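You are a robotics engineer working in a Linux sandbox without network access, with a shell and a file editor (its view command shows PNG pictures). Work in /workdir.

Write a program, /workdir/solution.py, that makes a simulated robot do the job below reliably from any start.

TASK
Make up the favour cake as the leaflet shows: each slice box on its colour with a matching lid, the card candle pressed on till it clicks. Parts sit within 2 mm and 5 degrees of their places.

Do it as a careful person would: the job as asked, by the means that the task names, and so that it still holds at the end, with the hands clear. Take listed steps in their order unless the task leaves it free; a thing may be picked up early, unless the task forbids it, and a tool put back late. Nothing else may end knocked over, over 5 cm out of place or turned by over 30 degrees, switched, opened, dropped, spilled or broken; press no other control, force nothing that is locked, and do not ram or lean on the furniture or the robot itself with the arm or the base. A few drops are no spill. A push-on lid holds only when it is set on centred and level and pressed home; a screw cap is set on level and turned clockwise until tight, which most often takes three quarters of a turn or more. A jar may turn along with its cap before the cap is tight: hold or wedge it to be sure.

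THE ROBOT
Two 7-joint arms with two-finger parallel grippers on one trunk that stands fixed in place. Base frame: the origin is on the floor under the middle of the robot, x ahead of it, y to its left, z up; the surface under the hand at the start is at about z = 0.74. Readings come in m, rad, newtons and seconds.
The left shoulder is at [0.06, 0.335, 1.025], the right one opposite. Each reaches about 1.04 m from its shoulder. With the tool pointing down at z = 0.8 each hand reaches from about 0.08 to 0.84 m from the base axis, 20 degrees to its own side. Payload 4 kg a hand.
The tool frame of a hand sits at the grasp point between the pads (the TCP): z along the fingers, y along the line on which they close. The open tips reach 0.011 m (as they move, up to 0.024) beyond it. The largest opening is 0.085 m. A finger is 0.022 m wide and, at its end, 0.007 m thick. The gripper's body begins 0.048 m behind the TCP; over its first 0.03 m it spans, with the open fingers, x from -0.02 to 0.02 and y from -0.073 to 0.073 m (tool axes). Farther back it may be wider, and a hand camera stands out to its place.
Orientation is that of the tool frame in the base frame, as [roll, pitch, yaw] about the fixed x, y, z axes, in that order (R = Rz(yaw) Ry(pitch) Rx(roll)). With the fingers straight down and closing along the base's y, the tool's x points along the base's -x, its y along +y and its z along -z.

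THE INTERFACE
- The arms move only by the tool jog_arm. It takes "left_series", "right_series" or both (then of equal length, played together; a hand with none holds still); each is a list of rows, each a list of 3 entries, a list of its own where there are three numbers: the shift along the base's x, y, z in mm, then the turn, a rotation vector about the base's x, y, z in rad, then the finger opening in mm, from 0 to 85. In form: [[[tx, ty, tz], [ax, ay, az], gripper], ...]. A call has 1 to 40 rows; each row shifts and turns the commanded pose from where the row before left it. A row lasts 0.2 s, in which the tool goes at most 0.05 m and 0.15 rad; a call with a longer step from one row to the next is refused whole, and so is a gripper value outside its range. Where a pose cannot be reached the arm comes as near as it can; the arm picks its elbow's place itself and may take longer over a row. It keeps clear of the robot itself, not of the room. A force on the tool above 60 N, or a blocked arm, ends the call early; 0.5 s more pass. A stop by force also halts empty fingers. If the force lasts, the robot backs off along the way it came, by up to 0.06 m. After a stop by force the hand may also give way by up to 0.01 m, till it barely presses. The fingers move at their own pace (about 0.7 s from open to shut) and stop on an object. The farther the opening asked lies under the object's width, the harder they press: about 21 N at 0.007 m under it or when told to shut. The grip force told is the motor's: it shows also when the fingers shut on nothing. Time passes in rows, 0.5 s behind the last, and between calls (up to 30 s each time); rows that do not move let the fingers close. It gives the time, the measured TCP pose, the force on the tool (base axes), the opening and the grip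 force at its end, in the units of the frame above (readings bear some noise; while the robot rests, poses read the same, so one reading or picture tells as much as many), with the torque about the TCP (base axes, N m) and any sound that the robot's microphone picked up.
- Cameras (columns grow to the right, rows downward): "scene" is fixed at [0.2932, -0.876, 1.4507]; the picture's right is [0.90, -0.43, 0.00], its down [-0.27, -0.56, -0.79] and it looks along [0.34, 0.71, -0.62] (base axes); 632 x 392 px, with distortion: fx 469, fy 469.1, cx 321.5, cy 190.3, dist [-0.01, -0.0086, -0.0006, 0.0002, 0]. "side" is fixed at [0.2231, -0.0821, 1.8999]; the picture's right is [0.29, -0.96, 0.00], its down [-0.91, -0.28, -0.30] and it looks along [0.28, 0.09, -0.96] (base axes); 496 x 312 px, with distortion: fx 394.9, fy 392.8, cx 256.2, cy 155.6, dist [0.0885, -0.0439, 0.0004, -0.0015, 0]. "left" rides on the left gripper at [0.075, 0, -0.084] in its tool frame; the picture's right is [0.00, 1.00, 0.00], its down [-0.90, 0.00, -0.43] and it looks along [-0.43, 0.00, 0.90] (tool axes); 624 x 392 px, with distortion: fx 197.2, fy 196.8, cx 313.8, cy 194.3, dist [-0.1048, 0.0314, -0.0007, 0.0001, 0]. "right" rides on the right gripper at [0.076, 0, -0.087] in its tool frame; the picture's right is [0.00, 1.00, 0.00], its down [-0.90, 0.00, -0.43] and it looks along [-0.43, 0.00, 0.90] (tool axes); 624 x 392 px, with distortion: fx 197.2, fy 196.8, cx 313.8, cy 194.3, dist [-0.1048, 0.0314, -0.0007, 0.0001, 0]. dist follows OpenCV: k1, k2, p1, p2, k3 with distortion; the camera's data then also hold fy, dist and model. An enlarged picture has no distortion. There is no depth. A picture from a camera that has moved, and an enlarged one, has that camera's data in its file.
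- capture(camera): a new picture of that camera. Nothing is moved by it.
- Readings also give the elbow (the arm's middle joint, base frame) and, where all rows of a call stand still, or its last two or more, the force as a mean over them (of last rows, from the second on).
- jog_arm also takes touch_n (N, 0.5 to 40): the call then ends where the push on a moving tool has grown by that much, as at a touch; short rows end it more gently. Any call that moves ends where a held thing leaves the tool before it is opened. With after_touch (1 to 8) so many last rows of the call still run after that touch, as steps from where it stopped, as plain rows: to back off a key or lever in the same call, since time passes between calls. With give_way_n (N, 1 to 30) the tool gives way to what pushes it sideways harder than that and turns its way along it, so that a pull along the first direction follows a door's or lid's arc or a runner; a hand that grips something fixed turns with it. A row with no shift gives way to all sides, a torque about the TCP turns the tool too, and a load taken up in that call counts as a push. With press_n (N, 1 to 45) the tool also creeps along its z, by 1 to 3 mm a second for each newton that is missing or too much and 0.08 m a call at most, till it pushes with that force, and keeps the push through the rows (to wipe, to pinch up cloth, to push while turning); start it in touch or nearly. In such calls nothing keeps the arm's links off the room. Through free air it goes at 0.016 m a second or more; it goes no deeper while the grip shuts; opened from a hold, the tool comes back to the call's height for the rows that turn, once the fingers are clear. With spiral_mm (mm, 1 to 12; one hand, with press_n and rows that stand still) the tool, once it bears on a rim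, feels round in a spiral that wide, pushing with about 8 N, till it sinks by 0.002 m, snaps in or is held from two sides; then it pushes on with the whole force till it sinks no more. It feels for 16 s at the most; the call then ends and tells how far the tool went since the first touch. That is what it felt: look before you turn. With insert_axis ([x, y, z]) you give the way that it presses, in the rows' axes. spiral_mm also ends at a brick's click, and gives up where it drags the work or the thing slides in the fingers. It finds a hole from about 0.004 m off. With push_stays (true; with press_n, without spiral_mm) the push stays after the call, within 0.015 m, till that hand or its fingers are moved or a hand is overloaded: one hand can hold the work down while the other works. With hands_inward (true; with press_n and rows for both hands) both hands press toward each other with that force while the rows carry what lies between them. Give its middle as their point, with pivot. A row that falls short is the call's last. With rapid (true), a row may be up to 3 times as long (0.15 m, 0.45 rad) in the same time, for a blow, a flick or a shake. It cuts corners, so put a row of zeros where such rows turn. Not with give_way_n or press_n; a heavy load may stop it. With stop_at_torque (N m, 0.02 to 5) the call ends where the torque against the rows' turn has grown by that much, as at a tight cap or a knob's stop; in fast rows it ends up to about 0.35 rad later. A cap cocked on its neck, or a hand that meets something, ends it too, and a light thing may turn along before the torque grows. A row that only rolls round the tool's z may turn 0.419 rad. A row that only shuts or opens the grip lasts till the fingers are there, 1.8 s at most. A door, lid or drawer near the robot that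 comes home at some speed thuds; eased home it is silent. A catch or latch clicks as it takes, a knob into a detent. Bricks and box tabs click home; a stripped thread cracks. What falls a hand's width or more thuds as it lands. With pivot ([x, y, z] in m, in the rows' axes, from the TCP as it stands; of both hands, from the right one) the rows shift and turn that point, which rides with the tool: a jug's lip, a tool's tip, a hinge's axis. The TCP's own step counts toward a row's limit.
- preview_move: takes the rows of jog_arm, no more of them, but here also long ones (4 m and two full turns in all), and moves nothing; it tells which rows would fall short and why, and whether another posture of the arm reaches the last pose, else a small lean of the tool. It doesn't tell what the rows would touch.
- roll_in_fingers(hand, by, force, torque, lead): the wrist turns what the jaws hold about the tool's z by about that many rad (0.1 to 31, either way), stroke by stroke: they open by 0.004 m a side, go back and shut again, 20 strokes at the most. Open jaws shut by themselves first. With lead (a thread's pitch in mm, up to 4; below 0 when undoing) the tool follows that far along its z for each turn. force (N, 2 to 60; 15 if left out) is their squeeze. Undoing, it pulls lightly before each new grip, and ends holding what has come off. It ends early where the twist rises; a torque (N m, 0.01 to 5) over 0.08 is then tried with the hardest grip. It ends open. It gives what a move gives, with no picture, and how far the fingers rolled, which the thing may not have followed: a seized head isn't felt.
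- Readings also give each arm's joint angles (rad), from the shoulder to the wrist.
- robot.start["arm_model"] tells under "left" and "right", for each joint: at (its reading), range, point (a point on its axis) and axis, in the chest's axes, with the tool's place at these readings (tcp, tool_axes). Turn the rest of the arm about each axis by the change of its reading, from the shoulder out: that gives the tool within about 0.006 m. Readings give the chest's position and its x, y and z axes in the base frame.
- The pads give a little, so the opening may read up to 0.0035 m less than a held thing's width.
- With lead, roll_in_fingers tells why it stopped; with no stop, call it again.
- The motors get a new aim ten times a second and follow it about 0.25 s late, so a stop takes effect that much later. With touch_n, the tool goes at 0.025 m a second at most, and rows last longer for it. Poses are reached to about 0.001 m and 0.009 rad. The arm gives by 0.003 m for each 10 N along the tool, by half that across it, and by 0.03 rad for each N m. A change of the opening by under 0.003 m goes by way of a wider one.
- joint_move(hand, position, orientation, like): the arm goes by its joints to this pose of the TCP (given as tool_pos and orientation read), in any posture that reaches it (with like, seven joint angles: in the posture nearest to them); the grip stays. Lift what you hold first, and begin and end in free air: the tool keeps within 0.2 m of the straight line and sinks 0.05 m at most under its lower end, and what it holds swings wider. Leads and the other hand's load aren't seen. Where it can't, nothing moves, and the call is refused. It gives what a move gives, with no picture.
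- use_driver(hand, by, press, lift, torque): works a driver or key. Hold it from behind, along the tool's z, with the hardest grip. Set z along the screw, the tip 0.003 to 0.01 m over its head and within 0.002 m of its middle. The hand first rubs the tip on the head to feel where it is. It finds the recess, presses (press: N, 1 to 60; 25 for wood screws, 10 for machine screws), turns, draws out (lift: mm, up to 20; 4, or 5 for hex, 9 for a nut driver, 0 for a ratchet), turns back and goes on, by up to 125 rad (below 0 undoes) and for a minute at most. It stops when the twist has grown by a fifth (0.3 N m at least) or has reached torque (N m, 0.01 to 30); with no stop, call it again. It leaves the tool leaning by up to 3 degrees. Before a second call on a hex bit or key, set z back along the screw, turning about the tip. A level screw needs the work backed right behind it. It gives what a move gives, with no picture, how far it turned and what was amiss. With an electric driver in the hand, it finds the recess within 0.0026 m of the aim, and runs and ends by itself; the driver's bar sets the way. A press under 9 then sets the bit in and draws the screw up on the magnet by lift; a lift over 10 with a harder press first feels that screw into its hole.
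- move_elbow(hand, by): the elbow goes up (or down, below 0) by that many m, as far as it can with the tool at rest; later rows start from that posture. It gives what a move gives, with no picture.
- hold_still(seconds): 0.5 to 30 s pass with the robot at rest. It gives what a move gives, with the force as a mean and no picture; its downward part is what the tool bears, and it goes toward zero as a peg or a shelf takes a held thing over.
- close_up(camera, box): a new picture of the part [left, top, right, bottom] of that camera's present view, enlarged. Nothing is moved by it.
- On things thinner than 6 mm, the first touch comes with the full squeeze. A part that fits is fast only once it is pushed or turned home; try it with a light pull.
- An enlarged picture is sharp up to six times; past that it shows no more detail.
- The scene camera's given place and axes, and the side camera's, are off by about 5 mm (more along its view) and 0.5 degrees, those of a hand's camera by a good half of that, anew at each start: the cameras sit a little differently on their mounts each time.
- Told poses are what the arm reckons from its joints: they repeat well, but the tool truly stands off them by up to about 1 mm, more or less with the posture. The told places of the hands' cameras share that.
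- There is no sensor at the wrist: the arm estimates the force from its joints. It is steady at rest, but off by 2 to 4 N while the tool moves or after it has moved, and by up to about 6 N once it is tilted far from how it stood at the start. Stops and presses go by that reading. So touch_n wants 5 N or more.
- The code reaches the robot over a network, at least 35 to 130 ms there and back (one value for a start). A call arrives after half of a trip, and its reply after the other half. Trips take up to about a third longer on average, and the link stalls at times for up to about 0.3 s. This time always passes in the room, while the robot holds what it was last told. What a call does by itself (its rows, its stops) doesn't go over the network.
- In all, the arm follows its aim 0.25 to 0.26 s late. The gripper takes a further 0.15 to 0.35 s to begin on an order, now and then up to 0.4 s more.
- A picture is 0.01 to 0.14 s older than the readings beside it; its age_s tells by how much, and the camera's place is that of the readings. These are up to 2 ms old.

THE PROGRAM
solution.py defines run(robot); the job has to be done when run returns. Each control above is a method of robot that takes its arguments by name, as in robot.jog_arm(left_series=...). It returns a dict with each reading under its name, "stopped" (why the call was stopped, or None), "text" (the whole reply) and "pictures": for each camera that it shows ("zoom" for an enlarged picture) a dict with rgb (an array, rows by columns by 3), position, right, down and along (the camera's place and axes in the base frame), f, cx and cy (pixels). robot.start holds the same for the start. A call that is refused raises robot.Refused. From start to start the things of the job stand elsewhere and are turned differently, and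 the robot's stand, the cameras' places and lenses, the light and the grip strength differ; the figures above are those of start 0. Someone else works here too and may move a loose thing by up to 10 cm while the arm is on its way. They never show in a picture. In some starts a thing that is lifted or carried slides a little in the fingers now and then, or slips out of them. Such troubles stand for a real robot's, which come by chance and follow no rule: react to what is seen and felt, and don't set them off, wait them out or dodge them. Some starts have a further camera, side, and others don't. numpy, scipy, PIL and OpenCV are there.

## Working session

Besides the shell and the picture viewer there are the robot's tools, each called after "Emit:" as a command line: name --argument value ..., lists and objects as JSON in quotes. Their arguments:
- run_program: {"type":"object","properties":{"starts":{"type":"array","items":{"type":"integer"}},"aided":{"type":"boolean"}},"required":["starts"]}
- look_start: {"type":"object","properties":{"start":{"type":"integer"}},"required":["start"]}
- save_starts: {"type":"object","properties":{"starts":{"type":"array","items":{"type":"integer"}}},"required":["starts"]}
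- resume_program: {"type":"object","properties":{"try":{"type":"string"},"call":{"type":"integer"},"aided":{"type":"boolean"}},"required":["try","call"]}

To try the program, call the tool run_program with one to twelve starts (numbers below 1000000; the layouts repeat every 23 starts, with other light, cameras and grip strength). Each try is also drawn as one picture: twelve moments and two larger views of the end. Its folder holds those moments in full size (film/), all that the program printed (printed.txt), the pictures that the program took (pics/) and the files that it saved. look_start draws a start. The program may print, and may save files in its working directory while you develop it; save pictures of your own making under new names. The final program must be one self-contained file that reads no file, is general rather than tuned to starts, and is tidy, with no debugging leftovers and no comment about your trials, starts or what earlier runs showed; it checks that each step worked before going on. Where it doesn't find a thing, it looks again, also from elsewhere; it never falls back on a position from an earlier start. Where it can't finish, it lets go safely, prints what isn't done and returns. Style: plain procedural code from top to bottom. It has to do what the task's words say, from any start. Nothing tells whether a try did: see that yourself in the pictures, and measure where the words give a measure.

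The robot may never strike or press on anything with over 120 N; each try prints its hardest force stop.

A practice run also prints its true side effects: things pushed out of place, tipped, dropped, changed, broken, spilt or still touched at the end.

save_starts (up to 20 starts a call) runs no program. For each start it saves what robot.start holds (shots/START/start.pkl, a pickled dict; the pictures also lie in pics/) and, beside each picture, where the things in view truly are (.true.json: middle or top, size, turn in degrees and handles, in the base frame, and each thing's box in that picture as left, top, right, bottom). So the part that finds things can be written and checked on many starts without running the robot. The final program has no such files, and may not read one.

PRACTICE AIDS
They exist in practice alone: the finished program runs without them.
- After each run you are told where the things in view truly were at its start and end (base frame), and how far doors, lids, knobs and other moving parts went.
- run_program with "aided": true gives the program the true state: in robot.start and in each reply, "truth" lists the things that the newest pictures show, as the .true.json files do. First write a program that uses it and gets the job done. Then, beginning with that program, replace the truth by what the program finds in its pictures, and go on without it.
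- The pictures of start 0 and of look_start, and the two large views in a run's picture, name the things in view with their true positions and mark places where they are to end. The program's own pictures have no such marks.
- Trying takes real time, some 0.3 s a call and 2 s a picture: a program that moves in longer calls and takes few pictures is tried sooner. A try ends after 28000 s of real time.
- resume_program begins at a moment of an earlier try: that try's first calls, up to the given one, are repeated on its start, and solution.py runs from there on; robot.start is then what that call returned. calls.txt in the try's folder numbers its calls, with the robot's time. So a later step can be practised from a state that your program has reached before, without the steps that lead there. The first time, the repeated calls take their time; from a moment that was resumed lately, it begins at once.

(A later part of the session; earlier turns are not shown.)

```bash
cd /workdir && cat dev/p2.py
```

```text
# ---------------------------------------------------------------- pictures

def camera_pose(picture):
    return frame_from_axes(np.array(picture["position"]) * 1000, picture["down"], picture["along"])


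def lens_matrix(picture):
    return np.array([(picture["f"], 0, picture["cx"]),
                     (0, picture.get("fy", picture["f"]), picture["cy"]), (0, 0, 1)])


def make_view(picture, pose, grey):
    """A picture without distortion or colour cast, with the pose of its camera."""
    lens, rgb = lens_matrix(picture), np.ascontiguousarray(picture["rgb"], np.uint8)
    if picture.get("dist") is not None:
        rgb = cv2.undistort(rgb, lens, np.array(picture["dist"], float))
    rgb = rgb.astype(np.float32)
    smooth = cv2.GaussianBlur(np.sqrt(rgb + 8), (0, 0), 0.8)
    slopes = [cv2.Scharr(smooth, cv2.CV_32F, dx, 1 - dx, scale=1 / 32) for dx in (1, 0)]
    grain = max(np.median(norm(slopes[0], axis=2)), 0.015)
    return {"rgb": rgb / np.float32(grey), "size": np.array(rgb.shape[1::-1]), "slopes": slopes,
            "grain": grain, "lens": lens, "pose": pose, "fingers": []}


def project(view, points):
    seen = moved(inv(view["pose"]), points) @ view["lens"].T
    return seen[..., :2] / np.maximum(seen[..., 2:], 1e-3)


def magnification(view, points):
    """Pixels to the mm at these points."""
    return view["lens"][0, 0] / max(1.0, np.median(moved(inv(view["pose"]), points)[..., 2]))


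def onto_plane(view, pixels, z):
    """Where the rays through these pixels come down to the height z."""
    pixels = np.asarray(pixels, float)
    rays = np.concatenate([pixels, np.ones_like(pixels[..., :1])], -1)
    rays = rays @ (view["pose"][:3, :3] @ inv(view["lens"])).T
    eye = view["pose"][:3, 3]
    return eye + rays * (z - eye[2]) / np.minimum(rays[..., 2:], -1e-3)


def middle_of(view):
    return onto_plane(view, view["size"] / 2, TABLE + 30)


def in_picture(view, pixels):
    return ((pixels >= 3) & (pixels <= view["size"] - 4)).all(-1)


def sample(image, pixels):
    """Interpolated values of an image at an array of pixels."""
    flat = pixels.reshape(-1, 2).astype(np.float32)
    grid = np.pad(flat, ((0, -len(flat) % 1024), (0, 0))).reshape(-1, 1024, 2)
    values = cv2.remap(image.astype(np.float32), grid, None, cv2.INTER_LINEAR)
    values = values.reshape((-1,) + image.shape[2:])[:len(flat)]
    return values.reshape(pixels.shape[:-1] + image.shape[2:])


def placed(solids, pose, margin):
    """Face planes in the base frame of solids at this pose, grown by the margin."""
    return [body["planes"] @ inv(pose) - (0, 0, 0, margin) for body in solids]


def bodies(things, margin):
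    return [planes for thing in things
            for planes in placed(SHAPES[thing["kind"]]["solids"], thing["pose"], margin)]


def hidden(view, points, blockers):
    """Which points lie behind the fingers or behind any of the blockers."""
    covered = np.zeros(len(points), bool)
    for planes in blockers + view["fingers"]:
        here = points @ planes[:, :3].T + planes[:, 3]
        eye = planes @ view["pose"][:, 3]
        crossing = here / (here - eye + 1e-9)
        enter = np.where(here > 0, np.where(eye > 0, 2, crossing), 0).max(1)
        leave = np.where((here <= 0) & (eye > 0), crossing, 1).min(1)
        covered |= enter < leave
    return covered


def colour_masks(view):
    blurred = cv2.GaussianBlur(view["rgb"], (0, 0), 0.7)
    hue, saturation, value = cv2.split(cv2.cvtColor(blurred, cv2.COLOR_RGB2HSV))
    vivid = (saturation > 0.2) & (saturation * value > 12)
    return {name: vivid & (abs((hue - middle + 180) % 360 - 180) < width)
            for name, (middle, width) in HUES.items()}


def table_grey(view):
    """The colour cast of a camera, from the grey table under it."""
    x, y = np.mgrid[380:800:6, -350:350:6]
    points = at_height(np.column_stack([x.ravel(), y.ravel()]), TABLE)
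    pixels = project(view, points)
    colours = sample(view["rgb"], pixels[in_picture(view, pixels) & ~hidden(view, points, [])]) + 1
    return np.median(colours / colours.mean(1, keepdims=True), axis=0)


# ---------------------------------------------------------------- fitting shapes to edges

def visible_edges(view, things, others):
    """Points and directions, in the base frame, of the edges that the camera can see."""
    points, directions = [], []
    for thing in things:
        edges, column = SHAPES[thing["kind"]]["edges"], SHAPES[thing["kind"]]["column"]
        if column:
            x, radius, low, high = column
            eye = moved(inv(thing["pose"]), view["pose"][:3, 3]) - (x, 0, 0)
            flank = np.arccos(radius / max(radius, norm(eye[:2])))
            sides = [(x + radius * np.cos(angle), radius * np.sin(angle), z, 0, 0, 1)
                     for angle in np.arctan2(eye[1], eye[0]) + np.array([-flank, flank])
                     for z in np.arange(low, high, 2.0)]
            edges = np.vstack([edges, sides])
        points.append(moved(thing["pose"], edges[:, :3]))
        directions.append(edges[:, 3:] @ thing["pose"][:3, :3].T)
    points, directions = np.vstack(points), np.vstack(directions)
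    end_on = abs((unit(points - view["pose"][:3, 3]) * directions).sum(1)) > 0.95
    covered = hidden(view, points, bodies(things, -0.05) + bodies(others, 1.0))
    seen = np.flatnonzero(in_picture(view, project(view, points)) & ~end_on & ~covered)
    seen = seen[::len(seen) // 700 + 1]
    return points[seen], directions[seen]


def nearby_edges(view, pixels, normals, reach):
    """Offsets and weights of the picture's strongest edges along each normal."""
    along = normals[:, ::-1] * (1, -1)
    offsets = np.arange(-reach, reach + 1)
    grid = (pixels[:, None, None] + offsets[:, None, None] * normals[:, None, None]
            + np.arange(-3, 4, 1.5)[:, None] * along[:, None, None])
    slopes = np.stack([sample(image, grid).mean(2) for image in view["slopes"]], -1)
    across = norm(np.einsum("nkcd,nd->nkc", slopes, normals), axis=2)
    askew = norm(np.einsum("nkcd,nd->nkc", slopes, along), axis=2)[:, 1:-1]
    before, peak, after, grain = across[:, :-2], across[:, 1:-1], across[:, 2:], view["grain"]
    is_edge = (peak > before) & (peak >= after) & (askew < 0.5 * peak) & (peak > 1.5 * grain)
    weights = is_edge * peak ** 2 / (peak ** 2 + (2.5 * grain) ** 2)
    places = offsets[1:-1] + 0.5 * (after - before) / np.maximum(2 * peak - before - after, 1e-6)
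    best = np.argsort(-weights, axis=1)[:, :3 + reach // 10]
    return np.take_along_axis(places * is_edge, best, 1), np.take_along_axis(weights, best, 1)


def fair_shares(pixels, normals, width):
    """Weights that count model edges which fall on one line of the picture only once."""
    gaps = (pixels[None] - pixels[:, None]) / width
    across = np.einsum("ijd,id->ij", gaps, normals)
    crowd = (np.exp(-across ** 2 - (gaps ** 2).sum(2) / 25) * (normals @ normals.T) ** 4).sum(1)
    return 1 / crowd / np.mean(1 / crowd)


def climb(steps, jacobian, places, weights, prior, spread, widths):
    """Improve many pose steps at once, each toward the edges nearest to it; give the best."""
    products = (jacobian[:, :, None] * jacobian[:, None, :]).reshape(len(jacobian), 36)
    rows = np.arange(len(jacobian))
    for width in widths:
        misses = (steps @ jacobian.T)[:, :, None] - places
        support = weights / (1 + (misses / width) ** 2) ** 2
        nearest, support = places[rows, support.argmax(2)], support.max(2)
        trust = support / (2 * width) ** 2
        normal = (trust @ products).reshape(-1, 6, 6) + np.diag(spread ** -2.0)
        pull = (trust * nearest) @ jacobian + prior / spread ** 2
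        steps = np.linalg.solve(normal, pull[:, :, None])[:, :, 0]
    merit = support.mean(1) - 0.003 * (((steps - prior) / spread) ** 2).sum(1)
    return steps[merit.argmax()]


def fit(view, things, others, spread, axes=None):
    """Fit things, as one rigid body, to the picture.

    spread is the expected error of their pose: three shifts and three turns in these axes.
    Returns the motion to where they are seen, and the share of their edges found there.
    """
    spread = np.array(spread, float)
    axes = frame(things[0]["pose"][:3, 3]) if axes is None else axes
    random = np.random.default_rng(0)
    total = np.zeros(6)
    for scale, count in ((1.0, 240), (0.5, 100), (0.2, 30), (0.0, 1)):
        motion = motion_in(axes, total)
        trial = [dict(thing, pose=motion @ thing["pose"]) for thing in things]
        points, directions = visible_edges(view, trial, others)
        if len(points) < 30:
            return np.eye(4), 0.0
        pixels = project(view, points)
        normals = unit(project(view, points + 0.1 * directions) - pixels)[:, ::-1] * (1, -1)
        nudged = [project(view, moved(motion_in(axes, total + step) @ inv(motion), points))
                  for step in 1e-4 * np.eye(6)]
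        jacobian = ((np.array(nudged) - pixels) * normals).sum(2).T / 1e-4
        swing = scale * np.median(norm(jacobian * spread, axis=1))
        places, weights = nearby_edges(view, pixels, normals, int(min(3 * swing, 90)) + 5)
        line_width = max(1.5, 1.2 * magnification(view, points))
        weights *= fair_shares(pixels, normals, line_width)[:, None]
        steps = random.normal(size=(count, 6)) * np.linspace(0, 1.6 * scale * spread, count)
        widths = np.r_[np.geomspace(max(swing / 2, 1.5), 1.5, 7), 1.5, 1.5]
        step = climb(steps, jacobian, places, weights, -total, spread, widths)
        total += step
    found = weights * (abs((jacobian @ step)[:, None] - places) < 1.3)
    return motion_in(axes, total), found.max(1).mean()


# ---------------------------------------------------------------- finding things

def guess_board(view):
    """The middle of the board, from its golden rim, and its turn, from the coloured patches."""
    x, y = np.mgrid[200:1000:2, -500:500:2]
    pixels = project(view, np.stack([x, y, np.full(x.shape, TABLE + 6)], -1))
    maps = {name: sample(mask, pixels) for name, mask in colour_masks(view).items()}
    patches = maps["pink"] + maps["teal"]
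    radius = 2 * np.hypot(*np.mgrid[-62:63, -62:63])
    rim, beyond, inside = [np.float32((radius > a) & (radius < b))
                           for a, b in ((88, 103), (107, 122), (25, 70))]
    merit = cv2.filter2D(maps["yellow"], -1, rim / rim.sum() - beyond / beyond.sum())
    merit += np.minimum(cv2.filter2D(patches, -1, inside / inside.sum()), 0.25)
    best = np.unravel_index(merit.argmax(), merit.shape)
    spokes = (x - x[best]) + 1j * (y - y[best])
    rosette = patches * (abs(spokes) > 30) * (abs(spokes) < 68) * np.exp(6j * np.angle(spokes))
    return on_table(x[best], y[best], np.angle(rosette.sum()) / 6) if merit[best] > 0.5 else None


def patch_colours(view, board):
    """The colour of each of the board's six pockets."""
    masks = colour_masks(view)
    spots = at_height(np.vstack([wedge(inset) for inset in (9, 12, 15, 18)]) + (45.5, 0), 6)
    pockets = [project(view, moved(board @ frame(turn=UP * k * SIXTH), spots)) for k in range(6)]
    return [max(masks, key=lambda name: sample(masks[name], pixels).sum()) for pixels in pockets]


def find_leaflet(views):
    """The pose of the leaflet's foot: a pale sloping sheet against a darker room."""
    width, height = np.linspace(-200, 200, 21), np.linspace(20, 280, 12)
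    outline = np.vstack([np.column_stack([0 * width, width])]
                        + [np.column_stack([height, 0 * height + y]) for y in (-210, 210)])
    inward = np.repeat([(1, 0), (0, 1), (0, -1)], [21, 12, 12], axis=0)
    sheet = np.array([unit((135.0, 0, 265.0)), (0, 1, 0)])
    best = np.array([860.0, 0.0, 0.0])
    for span, grid, band in (((170, 300, 0.3), (35, 41, 11), 12), ((12, 18, 0.06), (9, 9, 9), 5)):
        axes = [middle + np.linspace(-s, s, n) for middle, s, n in zip(best, span, grid)]
        shifts = np.stack(np.meshgrid(axes[0], axes[1], [0], indexing="ij"), -1).reshape(-1, 3)
        probes = np.stack([outline + band * inward, outline - band * inward]) @ sheet
        merit = np.zeros((len(shifts), len(axes[2])))
        for view in views:
            paper = cv2.morphologyEx(view["rgb"].min(2), cv2.MORPH_CLOSE, np.ones((3, 3)))
            paleness = np.log(np.maximum(paper, 0.8 * np.median(paper) + 1))
            for k, yaw in enumerate(axes[2]):
                pixels = project(view, moved(on_table(0, 0, yaw), probes) + shifts[:, None, None])
                pale = sample(paleness, pixels)
                contrast = np.clip(pale[:, 0] - pale[:, 1], -0.4, 0.4) / 0.4
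                merit[:, k] += (contrast * in_picture(view, pixels).all(1)).mean(1) / len(views)
        place, k = np.unravel_index(merit.argmax(), merit.shape)
        best = np.r_[shifts[place, :2], axes[2][k]]
    return on_table(*best) if merit.max() > 0.3 else None


def strange_blobs(view, known):
    """Coloured blobs of about a part's size that no known thing accounts for."""
    blockers = [planes for thing in known for planes in placed(
        [SHAPES[thing["kind"]]["hull"]], thing["pose"], 10 if thing["kind"] == "leaflet" else 4)]
    blobs = []
    for colour, mask in colour_masks(view).items():
        behind = hidden(view, onto_plane(view, np.column_stack([columns, rows]), TABLE), blockers)
        mask[rows[behind], columns[behind]] = False
        mask = cv2.morphologyEx(np.uint8(mask), cv2.MORPH_CLOSE, np.ones((5, 5), np.uint8))
        for contour in cv2.findContours(mask, cv2.RETR_EXTERNAL, cv2.CHAIN_APPROX_SIMPLE)[0]:
            outline = cv2.convexHull(contour)[:, 0].astype(float)
            flat = np.float32(onto_plane(view, outline, TABLE + 20)[:, :2])
            (x, y), sides, _ = cv2.minAreaRect(flat)
            if 14 < min(sides) and 25 < max(sides) < 190 and 200 < x < 1060 and abs(y) < 680:
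                blobs.append({"colour": colour, "outline": outline,
                              "middle": np.array([x, y, TABLE + 20])})
    return blobs


def resting_on(kind, down):
    """A part on the plane z = 0, with this direction of its own pointing down."""
    x = unit(np.cross((0, 1, 0), -np.array(down)))
    pose = inv(frame_from_axes((0, 0, 0), np.cross(-np.array(down), x), -np.array(down)))
    corners = moved(pose, SHAPES[kind]["hull"]["corners"])
    return frame(-np.r_[(corners.min(0) + corners.max(0))[:2] / 2, corners[:, 2].min()]) @ pose


def resting_poses(kind):
    """The ways in which a part can come to lie, upright first."""
    sides = at_height(-polygon(1, 3), 0)
    downs = {"box": [UP, *sides], "lid": [*(sides + 1.3 * UP), *(sides - 0.5 * UP)],
             "candle": sides[:1]}
    return [resting_on(kind, down) for down in (-UP, *downs[kind])]


def guess_from_outline(view, blob, kind):
    """Misfit and pose of the turn of an upright part whose outline is most like the blob's."""
    compass = polygon(1, 48)
    extent = (blob["outline"] @ compass.T).max(0)
    poses = np.array([on_table(*blob["middle"][:2], yaw) for yaw in np.arange(0, 2 * np.pi, 0.07)])
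    corners = SHAPES[kind]["hull"]["corners"]
    for _ in range(4):
        points = corners @ poses[:, :3, :3].transpose(0, 2, 1) + poses[:, None, :3, 3]
        misfit = extent - (project(view, points) @ compass.T).max(1)
        middles = points.mean(1)
        wanted = project(view, middles) + misfit @ compass / 24
        poses[:, :3, 3] += onto_plane(view, wanted, middles[0, 2]) - middles
    misfit = abs(misfit).mean(1) / (extent + np.roll(extent, 24)).mean()
    return misfit.min(), poses[misfit.argmin()]


def candle_at(pose):
    return {"kind": "candle", "colour": None, "pose": pose}


def guess_standing_candle(view, near):
    """Where five red bands stand over one another above the peg block, if anywhere."""
    red = colour_masks(view)["pink"]
    x, y = np.mgrid[-110:110:1.5, -110:110:1.5]
    feet = at_height(np.column_stack([x.ravel(), y.ravel()]) + near[:2], TABLE + PEG_FOOT["block"])
    front = unit((view["pose"][:3, 3] - feet) * (1, 1, 0))
    heights = np.r_[CANDLE_BANDS + 2.5, CANDLE_BANDS - 3.5, 77]
    merit = 0
    for angle in (-0.7, 0, 0.7):
        surface = feet + 11 * moved(frame(turn=UP * angle), front)
        redness = sample(red, project(view, surface[:, None] + heights[:, None] * UP))
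        merit = merit + (redness[:, :5].mean(1) - redness[:, 5:].mean(1)) / 3
    return [candle_at(frame(feet[merit.argmax()]))] if merit.max() > 0.5 else []


def strange_edges(view, colour, known):
    """For 12 directions, each pixel's distance to an edge of this colour that nothing explains."""
    across, down = [slope / view["grain"] for slope in view["slopes"]]
    edges = cv2.Canny(np.int16(20 * across), np.int16(20 * down), 40, 80, L2gradient=True)
    edges &= cv2.dilate(np.uint8(colour_masks(view)[colour]), np.ones((7, 7), np.uint8))
    normals = np.angle(((across + 1j * down) ** 2).sum(2))
    for thing in known:
        if len(SHAPES[thing["kind"]]["edges"]):
            points, directions = visible_edges(view, [thing], [t for t in known if t is not thing])
            dashes = project(view, np.stack([points - 2 * directions, points + 2 * directions], 1))
            cv2.polylines(edges, list(np.int32(dashes.round())), False, 0, 3)
    return np.array([cv2.distanceTransform(
        np.uint8((edges == 0) | (np.cos(normals - k * np.pi / 6) > -0.85)), cv2.DIST_L2, 3)
        for k in range(12)])


def top_edges(kind, rest):
    """Short stretches, as pairs of points, of the edges that show from anywhere above a part."""
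    part = {"kind": kind, "pose": rest}
    view = {"pose": frame(500 * UP, (np.pi, 0, 0)), "size": np.array([9, 9]), "fingers": [],
            "lens": lens_matrix({"f": 1, "cx": 4, "cy": 4})}
    points, directions = visible_edges(view, [part], [])
    covered = [hidden(dict(view, pose=frame(eye)), points, bodies([part], -0.5))
               for eye in at_height(polygon(130, 5), 500)]
    stretches = np.stack([points, points + directions], 1)[~np.any(covered, axis=0)]
    return stretches[np.linspace(0, len(stretches) - 1, 48).astype(int)]


def guess_from_edges(view, distances, kind, rest):
    """Merits and poses, best first, of a part that lies about as at rest, maybe on other things.

    A state is the pixel of the part's middle, its height, its two tilts and its yaw.
    """
    random, stretches = np.random.default_rng(0), top_edges(kind, rest)
    middle = stretches.mean((0, 1))
    size, scale = view["size"], magnification(view, middle_of(view))

    def poses_of(states):
        tilts, yaws = [Rotation.from_rotvec(states[:, 3:] * axes) for axes in (1 - UP, UP)]
        return onto_plane(view, states[:, :2], TABLE + states[:, 2:3]), tilts * yaws

    def merits(states, width):
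        places, turns = poses_of(states)
        points = (stretches.reshape(-1, 3) - middle) @ turns.as_matrix().transpose(0, 2, 1)
        pixels = project(view, points + places[:, None])
        ways = np.rint(np.angle((pixels[:, 1::2] - pixels[:, ::2]) @ (1, 1j)) * 12 / np.pi)
        columns, rows = np.clip(pixels[:, ::2].round(), 0, size - 1).astype(int).T
        misses = distances[ways.T.astype(int) % 12, rows, columns]
        return np.mean(1 / (1 + (misses / width) ** 2), 0)

    states = random.uniform((0, 0, 0, -0.4, -0.4, 0), (*size, 60, 0.4, 0.4, 2 * np.pi), (24000, 6))
    states[::2, 2:5] *= 0.1
    states[:, 2] += middle[2]
    states = states[np.argsort(-merits(states, 5 * scale))[:150]]
    for width in np.geomspace(5, 1, 12):
        jitter = random.normal(size=(24, len(states), 6)) * np.linspace(0, width, 24)[:, None, None]
        trials = states + jitter * (scale, scale, 2.5, 0.04, 0.04, 0.03)
        merit = merits(trials.reshape(-1, 6), width * scale).reshape(24, -1)
        states = trials[merit.argmax(0), np.arange(len(states))]
    places, turns = poses_of(states)
    return [(merit[:, i].max(), frame(places[i], turns[i].as_rotvec()) @ frame(-middle) @ rest)
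            for i in np.argsort(-merit.max(0), kind="stable")]


def lookalikes(part):
    """The part in all the poses that are easily taken for one another.

    A slice is nearly a regular triangle; the bands of a lying candle repeat, and run either way.
    """
    if part["kind"] != "candle":
        swaps = [motion_in(frame(SLICE_CENTRE), np.r_[0, 0, 0, UP * k * SIXTH]) for k in (0, 2, -2)]
    elif part["pose"][2, 2] < 0.9:
        swaps = [motion_in(frame(46.5 * UP), np.r_[UP * shift, turn, 0, 0])
                 for shift in (0, -12, 12) for turn in (0, np.pi)]
    else:
        swaps = [np.eye(4)]
    return [dict(part, pose=part["pose"] @ swap) for swap in swaps]


def likeliest(view, guesses, known, *spreads):
    """Of these guesses at a part, the one that explains most edges once fitted, or None."""
    best, most = None, 0.0
    for spread in spreads:
        for guess in guesses:
            motion, share = fit(view, [guess], known, spread)
            if share > 0.6:
                part = dict(guess, pose=motion @ guess["pose"])
                points = visible_edges(view, [part], known)[0]
                cells = project(view, points) // (3 * magnification(view, part["pose"][:3, 3]))
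                evidence = (share - 0.5) * len(np.unique(cells, axis=0))
                if evidence > most:
                    best, most = part, evidence
        most *= 1.1
    return best


def in_full_view(view, part):
    points = moved(part["pose"], SHAPES[part["kind"]]["skin"])
    return (in_picture(view, project(view, points)) & ~hidden(view, points, [])).mean() > 0.85


def recognise_upright(view, blob, known):
    """The upright box or lid that a blob shows, or None."""
    ranked = [(*guess_from_outline(view, blob, kind), kind) for kind in ("box", "lid")]
    guesses = [guess for misfit, pose, kind in ranked if misfit < 0.06
               for guess in lookalikes({"kind": kind, "colour": blob["colour"], "pose": pose})]
    part = likeliest(view, guesses, known, LEVEL)
    return part if part and in_full_view(view, part) else None


def recognise_fallen(view, kind, colour, known):
    """A part of this kind and colour in the view, however it has come to lie, or None."""
    distances = strange_edges(view, colour or "pink", known)
    ranked = []
    for rest in resting_poses(kind):
        places = []
        for merit, pose in guess_from_edges(view, distances, kind, rest):
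            place = moved(pose, (6, 0, 10))
            if merit > 0.3 and all(norm(place - other) > 15 for other in places):
                places.append(place)
                ranked.append((merit - 0.05 * len(places), pose))
    guesses = [guess for _, pose in sorted(ranked, key=lambda g: -g[0])[:6]
               for guess in lookalikes({"kind": kind, "colour": colour, "pose": pose})]
    if kind == "candle":
        guesses += guess_standing_candle(view, middle_of(view))
        guesses += [candle_at(raised(thing["pose"], PEG_FOOT[thing["kind"]]))
                    for thing in known if thing["kind"] in PEG_FOOT]
    return likeliest(view, guesses, known, ASKEW)
```

```bash
cd /workdir && cat dev/p3.py; ls; ls out | head -30
```

```text
# ---------------------------------------------------------------- reach and clearance

def tool_pose(reading, hand):
    turn = Rotation.from_euler("xyz", reading[hand + "_orientation"]).as_rotvec()
    return frame(np.array(reading[hand + "_tool_pos"]) * 1000, turn)


def arm_line(hand, poses):
    """Length and direction of the line from shoulder to wrist, and the way up from it."""
    line = poses[..., :3, 3] - WRIST_TO_TCP * poses[..., :3, 2] - SHOULDER[hand]
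    way = unit(line)
    return norm(line, axis=-1), way, unit(UP - way * way[..., 2:])


def strain(hand, poses):
    """How near to its limits the arm is at these poses, elbow up; over 100 is out of reach."""
    length, way, upward = arm_line(hand, poses)
    bend = np.arccos(np.clip((length ** 2 + FOREARM ** 2 - UPPER_ARM ** 2)
                             / (2 * length * FOREARM), -1, 1))[..., None]
    forearm = np.einsum("...i,...ij->...j", way * np.cos(bend) - upward * np.sin(bend),
                        poses[..., :3, :3])
    pitch = np.arccos(np.clip(forearm[..., 2], -1, 1))
    roll = abs(np.arctan2(forearm[..., 1], forearm[..., 0]))
    excess = np.maximum([1 + (length - FULL_REACH) / 33, (360 - length) / 80, (roll - 1.9) / 0.7,
                         (pitch - 1.55) / 0.35, (0.55 - pitch) / 0.3], 0)
    return (excess ** 2).sum(0) + 100 * (excess.max(0) > 1)


def hand_skin(opening):
    return np.vstack([skin(finger_solids(opening)), HAND_BODY])


def clearance(points, things):
    """The least room between the points and the table or the things."""
    room = points[:, 2].min() - TABLE
    for thing in things:
        form = SHAPES[thing["kind"]]
        local, corners = moved(inv(thing["pose"]), points), form["hull"]["corners"]
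        local = local[((local > corners.min(0) - 40) & (local < corners.max(0) + 40)).all(1)]
        doubt = {"leaflet": 12, "candle": 3}.get(thing["kind"], 0)
        for body in form["solids"] if len(local) else []:
            planes = body["planes"]
            room = min(room, (local @ planes[:, :3].T + planes[:, 3]).max(1).min() - doubt)
    return room


def besides(world, *excluded):
    return [thing for thing in world["things"] if not any(thing is other for other in excluded)]


# ---------------------------------------------------------------- moving

def stance_of(hand, pose):
    """A pose as wrist x and y, TCP height, lean and roll: a line between two stays in reach."""
    wrist = pose[:3, 3] - WRIST_TO_TCP * pose[:3, 2]
    outward = (wrist - SHOULDER[hand]) * (1, 1, 0)
    roll = np.arctan2(outward @ pose[:3, 1], outward @ pose[:3, 0])
    return np.r_[wrist[:2], pose[2, 3], pose[:2, 2], roll]


def pose_of(hand, stance):
    z = np.r_[stance[3:5], -np.sqrt(1 - stance[3:5] @ stance[3:5])]
    across = unit(np.cross(z, np.r_[stance[:2] - SHOULDER[hand][:2], 0]))
    y = np.cos(stance[5]) * across + np.sin(stance[5]) * np.cross(across, z)
    return frame_from_axes(np.r_[stance[:2] + WRIST_TO_TCP * z[:2], stance[2]], y, z)


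def stance_now(world, hand):
    stance = stance_of(hand, world["tool"][hand])
    last_joint = -SIDE[hand] * world["reading"][hand + "_joint angles"][6]
    stance[5] += 2 * np.pi * round((last_joint - stance[5]) / (2 * np.pi))
    return stance


def stance_above(hand, stance, height):
    """The stance raised to this height, and drawn in where the arm would not reach that far."""
    above = np.r_[stance[:2], max(stance[2], height), stance[3:]]
    length, way, _ = arm_line(hand, pose_of(hand, above))
    excess = length - max(FULL_REACH, arm_line(hand, pose_of(hand, stance))[0])
    above[:2] -= max(0.0, excess) * way[:2] / (way[:2] @ way[:2])
    return above


def sweep(hand, start, end, pace):
    """Poses, one for each row, that ease from one stance to another."""
    coarse = [pose_of(hand, stance) for stance in np.linspace(start, end, 9)]
    steps = np.array([step_between(a, b) for a, b in zip(coarse, coarse[1:])])
    shift, turn = norm(steps[:, :3], axis=1).max(), norm(steps[:, 3:], axis=1).max()
    rows = len(steps) * max(shift / pace, turn / 0.135)
    shares = np.cumsum(np.r_[0.5, np.ones(int(rows)), 0.5, 0.15])
    return [pose_of(hand, start + (end - start) * t) for t in shares / shares[-1] if rows > 0.02]


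def note(world, reading):
    world["reading"] = reading
    world["tool"] = {hand: tool_pose(reading, hand) for hand in SIDE}
    if world["held"] and world["held"]["kind"] == "candle" and "heard: snap" in reading["text"]:
        world["clicked"] = True
    return reading


def play(world, hand, poses, **options):
    """Run through poses, one a row. Returns whether nothing stopped the hand on its way.

    Rows count from the commanded pose, which is followed here and drawn toward the measured one.
    """
    previous = [world["commanded"][hand]] + poses[:-1]
    steps = [step_between(a, b) for a, b in zip(previous, poses)]
    rows = [[step[:3].tolist(), step[3:].tolist(), world["opening"][hand]] for step in steps]
    for first in range(0, len(rows), 40):
        series = {hand + "_series": rows[first:first + 40]}
        reading = note(world, world["robot"].jog_arm(**series, **options))
        if reading["stopped"] or hand + " hand out of reach" in reading["text"]:
            world["commanded"][hand] = world["tool"][hand]
            return False
    world["commanded"][hand] = partway(poses[-1], world["tool"][hand], 0.3)
    return True


def straight(world, hand, goal, pace=25.0, **options):
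    start = world["commanded"][hand]
    step = step_between(start, goal)
    rows = int(max(norm(step[:3]) / pace, norm(step[3:]) / 0.1)) + 1
    poses = [partway(start, goal, (i + 1) / rows) for i in range(rows)]
    arrived = play(world, hand, poses + [goal], **options)
    if not arrived and "on the row's line" in world["reading"]["text"]:
        gone, way = step_between(start, world["tool"][hand])[:3], step[:3]
        world["commanded"][hand] = partway(start, goal, gone @ way / max(way @ way, 1))
    return arrived


def set_opening(world, hand, opening):
    world["opening"][hand] = opening
    play(world, hand, [world["commanded"][hand]])


def width_of(world, hand):
    return world["reading"][hand + "_width"] * 1000


def lift_elbow(world, hand):
    """Bring a sagging elbow back up, to the posture that reach is planned for."""
    _, way, upward = arm_line(hand, world["tool"][hand])
    elbow = np.array(world["reading"][hand + "_elbow"]) * 1000 - SHOULDER[hand]
    elbow -= way * (way @ elbow)
    rise = norm(elbow) * upward[2] - elbow[2]
    if unit(elbow) @ upward < np.cos(0.45) and rise > 5:
        note(world, world["robot"].move_elbow(hand=hand, by=float(np.clip(rise, 10, 250)) / 1000))


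def plan_route(world, hand, goal, points):
    """Up, across and down to the goal, clear of everything known and of anything box-high."""
    start, end = stance_now(world, hand), stance_of(hand, goal)
    things = besides(world, world["held"])
    pace = 30.0 if world["held"] else 45.0

    def room(poses):
        return min([clearance(moved(pose, points), things) for pose in poses], default=np.inf)

    at_ends = room([world["tool"][hand], goal])
    least = min(5.0, at_ends / 2, at_ends - 1)
    for height in min(start[2], end[2]) + np.r_[0:120:15, 120:300:30]:
        first, last = [stance_above(hand, stance, height) for stance in (start, end)]
        drawn_in = [np.r_[min(s[0], 480.0), s[1:3], 0, 0, s[5]] for s in (first, last)]
        for stops in [[first, last]] + [[first, *drawn_in, last]] * int(height > TABLE + 200):
            across = [pose for a, b in zip(stops, stops[1:]) for pose in sweep(hand, a, b, pace)]
            low = min([moved(pose, points)[:, 2].min() for pose in across], default=np.inf)
            up, down = sweep(hand, start, first, pace), sweep(hand, last, end, pace)
            if low > TABLE + 54 and room(across) > 12 and room(up + down) > least:
                return up + across + down + [goal]
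    raise RuntimeError("no free way for the %s hand" % hand)


def carried_skin(world, hand):
    """Points all over the hand and what it holds, in the tool frame."""
    points = hand_skin(max(width_of(world, hand), world["opening"][hand]))
    if world["held"]:
        points = np.vstack([points, moved(world["in_hand"], SHAPES[world["held"]["kind"]]["skin"])])
    return points


def travel(world, hand, goal, opening=None):
    """Take the hand, with what it holds, through free air to the goal."""
    if world["active"] not in (None, hand):
        park(world, world["active"])
    world["active"] = hand
    if opening is not None:
        world["opening"][hand] = opening
    points = carried_skin(world, hand)
    for _ in range(4):
        arrived = play(world, hand, plan_route(world, hand, goal, points))
        check_held(world, hand)
        lift_elbow(world, hand)
        if arrived:
            return
    raise RuntimeError("the %s hand did not get where it was sent" % hand)


def park(world, hand):
    roll = np.clip(stance_now(world, hand)[5], -1.5, 1.5)
    travel(world, hand, pose_of(hand, np.array([380, 560 * SIDE[hand], TABLE + 300, 0, 0, roll])))
    world["active"] = None


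def check_held(world, hand):
    """Keep track of the held part, and notice when it has left the fingers."""
    part = world["held"]
    if part:
        part["pose"] = world["tool"][hand] @ world["in_hand"]
        if width_of(world, hand) < 0.4 * HELD_WIDTH[part["kind"]]:
            forget(world, part)
            straight(world, hand, raised(world["tool"][hand], 40))
            raise RuntimeError("the %s slipped out of the fingers" % name_of(part))


def forget(world, part):
    world.update(things=besides(world, part), held=None, last_seen=part["pose"][:3, 3])


def name_of(part):
    return "candle" if part["kind"] == "candle" else part["colour"] + " " + part["kind"]


# ---------------------------------------------------------------- looking

def look(world, hand, points=None):
    """A view from the hand's camera, enlarged round these points if there are any."""
    camera = world["cameras"][hand]
    pose = world["tool"][hand] @ camera["mount"] @ camera["error"]
    if points is None:
        picture = world["robot"].capture(camera=hand)["pictures"][hand]
    else:
        seen = moved(inv(pose), points)
        slopes = np.clip(seen / np.maximum(seen[:, 2:], 1.0), -1.7, 1.7)
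        pixels, _ = cv2.projectPoints(slopes, np.zeros(3), np.zeros(3),
                                      camera["lens"], camera["dist"])
        low = np.clip(pixels.min((0, 1)), 0, camera["size"] - 40)
        high = np.clip(pixels.max((0, 1)), low + 40, camera["size"])
        box = [int(value) for value in (*low, *high)]
        picture = world["robot"].close_up(camera=hand, box=box)["pictures"]["zoom"]
    view = make_view(picture, pose, camera["grey"])
    view["fingers"] = placed(finger_solids(width_of(world, hand)), world["tool"][hand], 1.0)
    return view


def around(middle, radius):
    """Points that frame what lies on the table within this radius."""
    ring = polygon(radius, 12) + middle[:2]
    return np.vstack([at_height(ring, TABLE), at_height(ring, TABLE + 30)])


def corners_of(things, margin=0.0):
    corners = np.vstack([moved(thing["pose"], SHAPES[thing["kind"]]["hull"]["corners"])
                         for thing in things])
    return np.vstack([corners + margin * way for way in np.vstack([np.eye(3), -np.eye(3)])])


def go_to_see(world, hand, point, distance, roll=None, sight=(-0.3, 0.0, 1.0)):
    """Bring the empty hand to where its camera has the point along this line of sight."""
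    outward = unit((point - SHOULDER[hand])[:2])
    roll = stance_now(world, hand)[5] if roll is None else roll
    target = world["cameras"][hand]["mount"][:3, 3] + distance * unit(sight)
    options = []
    for lean in np.arange(0, 0.55, 0.06):
        for turn in np.arange(-2.4, 2.5, 0.3):
            pose = pose_of(hand, np.r_[point, lean * outward, turn])
            pose[:3, 3] += point - moved(pose, target)
            options.append((strain(hand, pose) + 3 * lean + abs(turn - roll), pose))
    points = hand_skin(85)
    for cost, pose in sorted(options, key=lambda option: option[0]):
        if cost < 100 and clearance(moved(pose, points), world["things"]) > 20:
            return travel(world, hand, pose, 85)
    raise RuntimeError("the %s hand has no view of %s" % (hand, point.round()))


def overview(world, hand, x, y, roll):
    """A wide view from high up; y and roll count toward the hand's own side."""
    place = np.array([x, y * SIDE[hand]])
    outward, leans = unit(place - SHOULDER[hand][:2]), np.arange(0, 0.4, 0.03)
    poses = np.array([pose_of(hand, np.r_[place - 400 * lean * outward, TABLE + 290, lean * outward,
                                          roll * SIDE[hand]]) for lean in leans])
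    travel(world, hand, poses[np.argmin(strain(hand, poses) + 3 * leans)], 85)
    return look(world, hand)


def cake(world):
    return [world["board"]] + [thing for thing in world["things"] if thing.get("seat")]


def refit(world, view, things, spread, least, axes=None):
    """Move things to where this view shows them, seeking ever wider. Returns whether it does."""
    best = None
    for scale in (1, 2.5, 5):
        motion, share = fit(view, things, besides(world, *things), scale * np.array(spread), axes)
        if share > least:
            best, least = motion, share + 0.05
        if least > 0.8:
            break
    if best is not None:
        for thing in things:
            thing["pose"] = best @ thing["pose"]
    return best is not None


def find_board(world):
    """Find the board, and the leaflet that the hands must keep clear of."""
    views = []
    for hand in ("right", "left"):
        for x, y, roll in ((580, 130, -1.6), (600, -100, 1.6), (500, 0, 0.0), (640, 220, -1.6)):
            views.append(overview(world, hand, x, y, roll))
            board = {"kind": "board", "pose": guess_board(views[-1])}
            if world["board"] is None and board["pose"] is not None:
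                close = look(world, hand, corners_of([board], 15))
                if refit(world, close, [board], ROUGH, 0.6):
                    colours = patch_colours(close, board["pose"])
                    if sorted(colours) == sorted(2 * list(HUES)):
                        world.update(board=board, colours=colours, things=[board])
            leaflet = find_leaflet(views) if world["board"] and len(views) > 1 else None
            if leaflet is not None:
                world["things"].append({"kind": "leaflet", "pose": leaflet})
                return
    raise RuntimeError("the %s was not found" % ("leaflet" if world["board"] else "cake board"))


def look_at_cake(world, hand):
    """A view in which the cake has been measured anew, even if it has been shifted."""
    board = world["board"]
    for _ in range(2):
        view = look(world, hand, corners_of(cake(world), 10))
        if refit(world, view, cake(world), ROUGH, 0.6):
            return view
        guess = guess_board(look(world, hand))
        if guess is not None:
            turn = SIXTH * round((yaw_of(board["pose"]) - yaw_of(guess)) / SIXTH)
            motion = guess @ frame(turn=UP * turn) @ inv(board["pose"])
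            for thing in cake(world):
                thing["pose"] = motion @ thing["pose"]
    raise RuntimeError("the board cannot be made out")


def calibrate(world, hand):
    """Measure how the camera really sits on the hand, from views of the board all round."""
    board, camera = world["board"], world["cameras"][hand]
    sightings = []
    way = np.copysign(1, stance_now(world, hand)[5])
    for roll, aside, distance in ((2.3, 0.3, 290), (0.8, -0.3, 270),
                                  (-0.8, 0.3, 270), (-2.3, -0.3, 290)):
        go_to_see(world, hand, board["pose"][:3, 3], distance, way * roll, (-0.3, aside, 1))
        view = look_at_cake(world, hand)
        sightings.append((world["tool"][hand] @ camera["mount"], inv(view["pose"]) @ board["pose"]))

    def misfit(values):
        error, level = frame(values[:3], values[3:6]), on_table(*values[6:])
        steps = [step_between(level, told @ error @ seen) for told, seen in sightings]
        return np.r_[np.ravel(steps / np.repeat([0.4, 0.002], 3)),
                     values[:6] / (3, 3, 7, 0.006, 0.006, 0.006)]

    start = np.r_[np.zeros(6), board["pose"][:2, 3], yaw_of(board["pose"])]
    result = least_squares(misfit, start, x_scale="jac")
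    if abs(result.fun).max() > 6:
        raise RuntimeError("the views of the board do not agree")
    camera.update(error=frame(result.x[:3], result.x[3:6]), calibrated=True)
    board["pose"] = on_table(*result.x[6:])


def missing(world):
    """Kind and colour of the parts whose places are not known."""
    known = [(thing["kind"], thing.get("colour")) for thing in world["things"]]
    return [name for name, number in PARTS.items() if known.count(name) < number]


def find_upright(world, view, middle):
    """Record the parts that stand upright about the middle of an enlarged view."""
    if ("candle", None) in missing(world):
        candle = likeliest(view, guess_standing_candle(view, middle), world["things"], LEVEL)
        if candle and in_full_view(view, candle):
            block = {"kind": "block", "pose": raised(candle["pose"], -PEG_FOOT["block"])}
            world["things"] += [candle, block]
    for blob in strange_blobs(view, world["things"]):
        if norm(blob["middle"] - middle) < 45:
            part = recognise_upright(view, blob, world["things"])
            world["things"] += [part] if part else []


def find_fallen(world, hand, view):
    """Record the missing parts that an enlarged view shows, however they lie."""
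    for kind, colour in missing(world):
        part = recognise_fallen(view, kind, colour, world["things"])
        if part:
            close = look(world, hand, corners_of([part], 15))
            again = recognise_fallen(close, kind, colour, world["things"])
            guesses = lookalikes(part) + (lookalikes(again) if again else [])
            part = likeliest(close, guesses, world["things"], ASKEW)
        if part and in_full_view(close, part):
            if abs(clearance(moved(part["pose"], SHAPES[kind]["skin"]), world["things"])) < 9:
                world["things"].append(part)


def scan(world, hand, view):
    """Enlarge each unexplained blob of a wide view, and record the parts that they show."""
    tried = []
    for _ in range(12):
        colours = [colour or "pink" for _, colour in missing(world)]
        middles = [blob["middle"] for blob in strange_blobs(view, world["things"])
                   if (blob["colour"] in colours or ("candle", None) in missing(world))
                   and norm((blob["middle"] - view["pose"][:3, 3])[:2]) < 470
                   and all(norm(blob["middle"] - middle) > 25 for middle in tried)]
        if not middles:
            return
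        middle = min(middles, key=lambda point: norm(point - view["pose"][:3, 3]))
        tried.append(middle)
        close = look(world, hand, np.vstack([around(middle, 65), middle + 70 * UP]))
        if world["last_seen"] is not None:
            find_fallen(world, hand, close)
        find_upright(world, close, middle)


dev
out
pics
runs
shots
solution.py
start0
a.png
a1.png
a2.png
a3.png
b.png
c.png
d.png
leaflet.png
m_scene_0.png
m_scene_12.png
m_scene_18.png
m_scene_6.png
q.pkl
q2.pkl
q3.pkl
sheet.png
```

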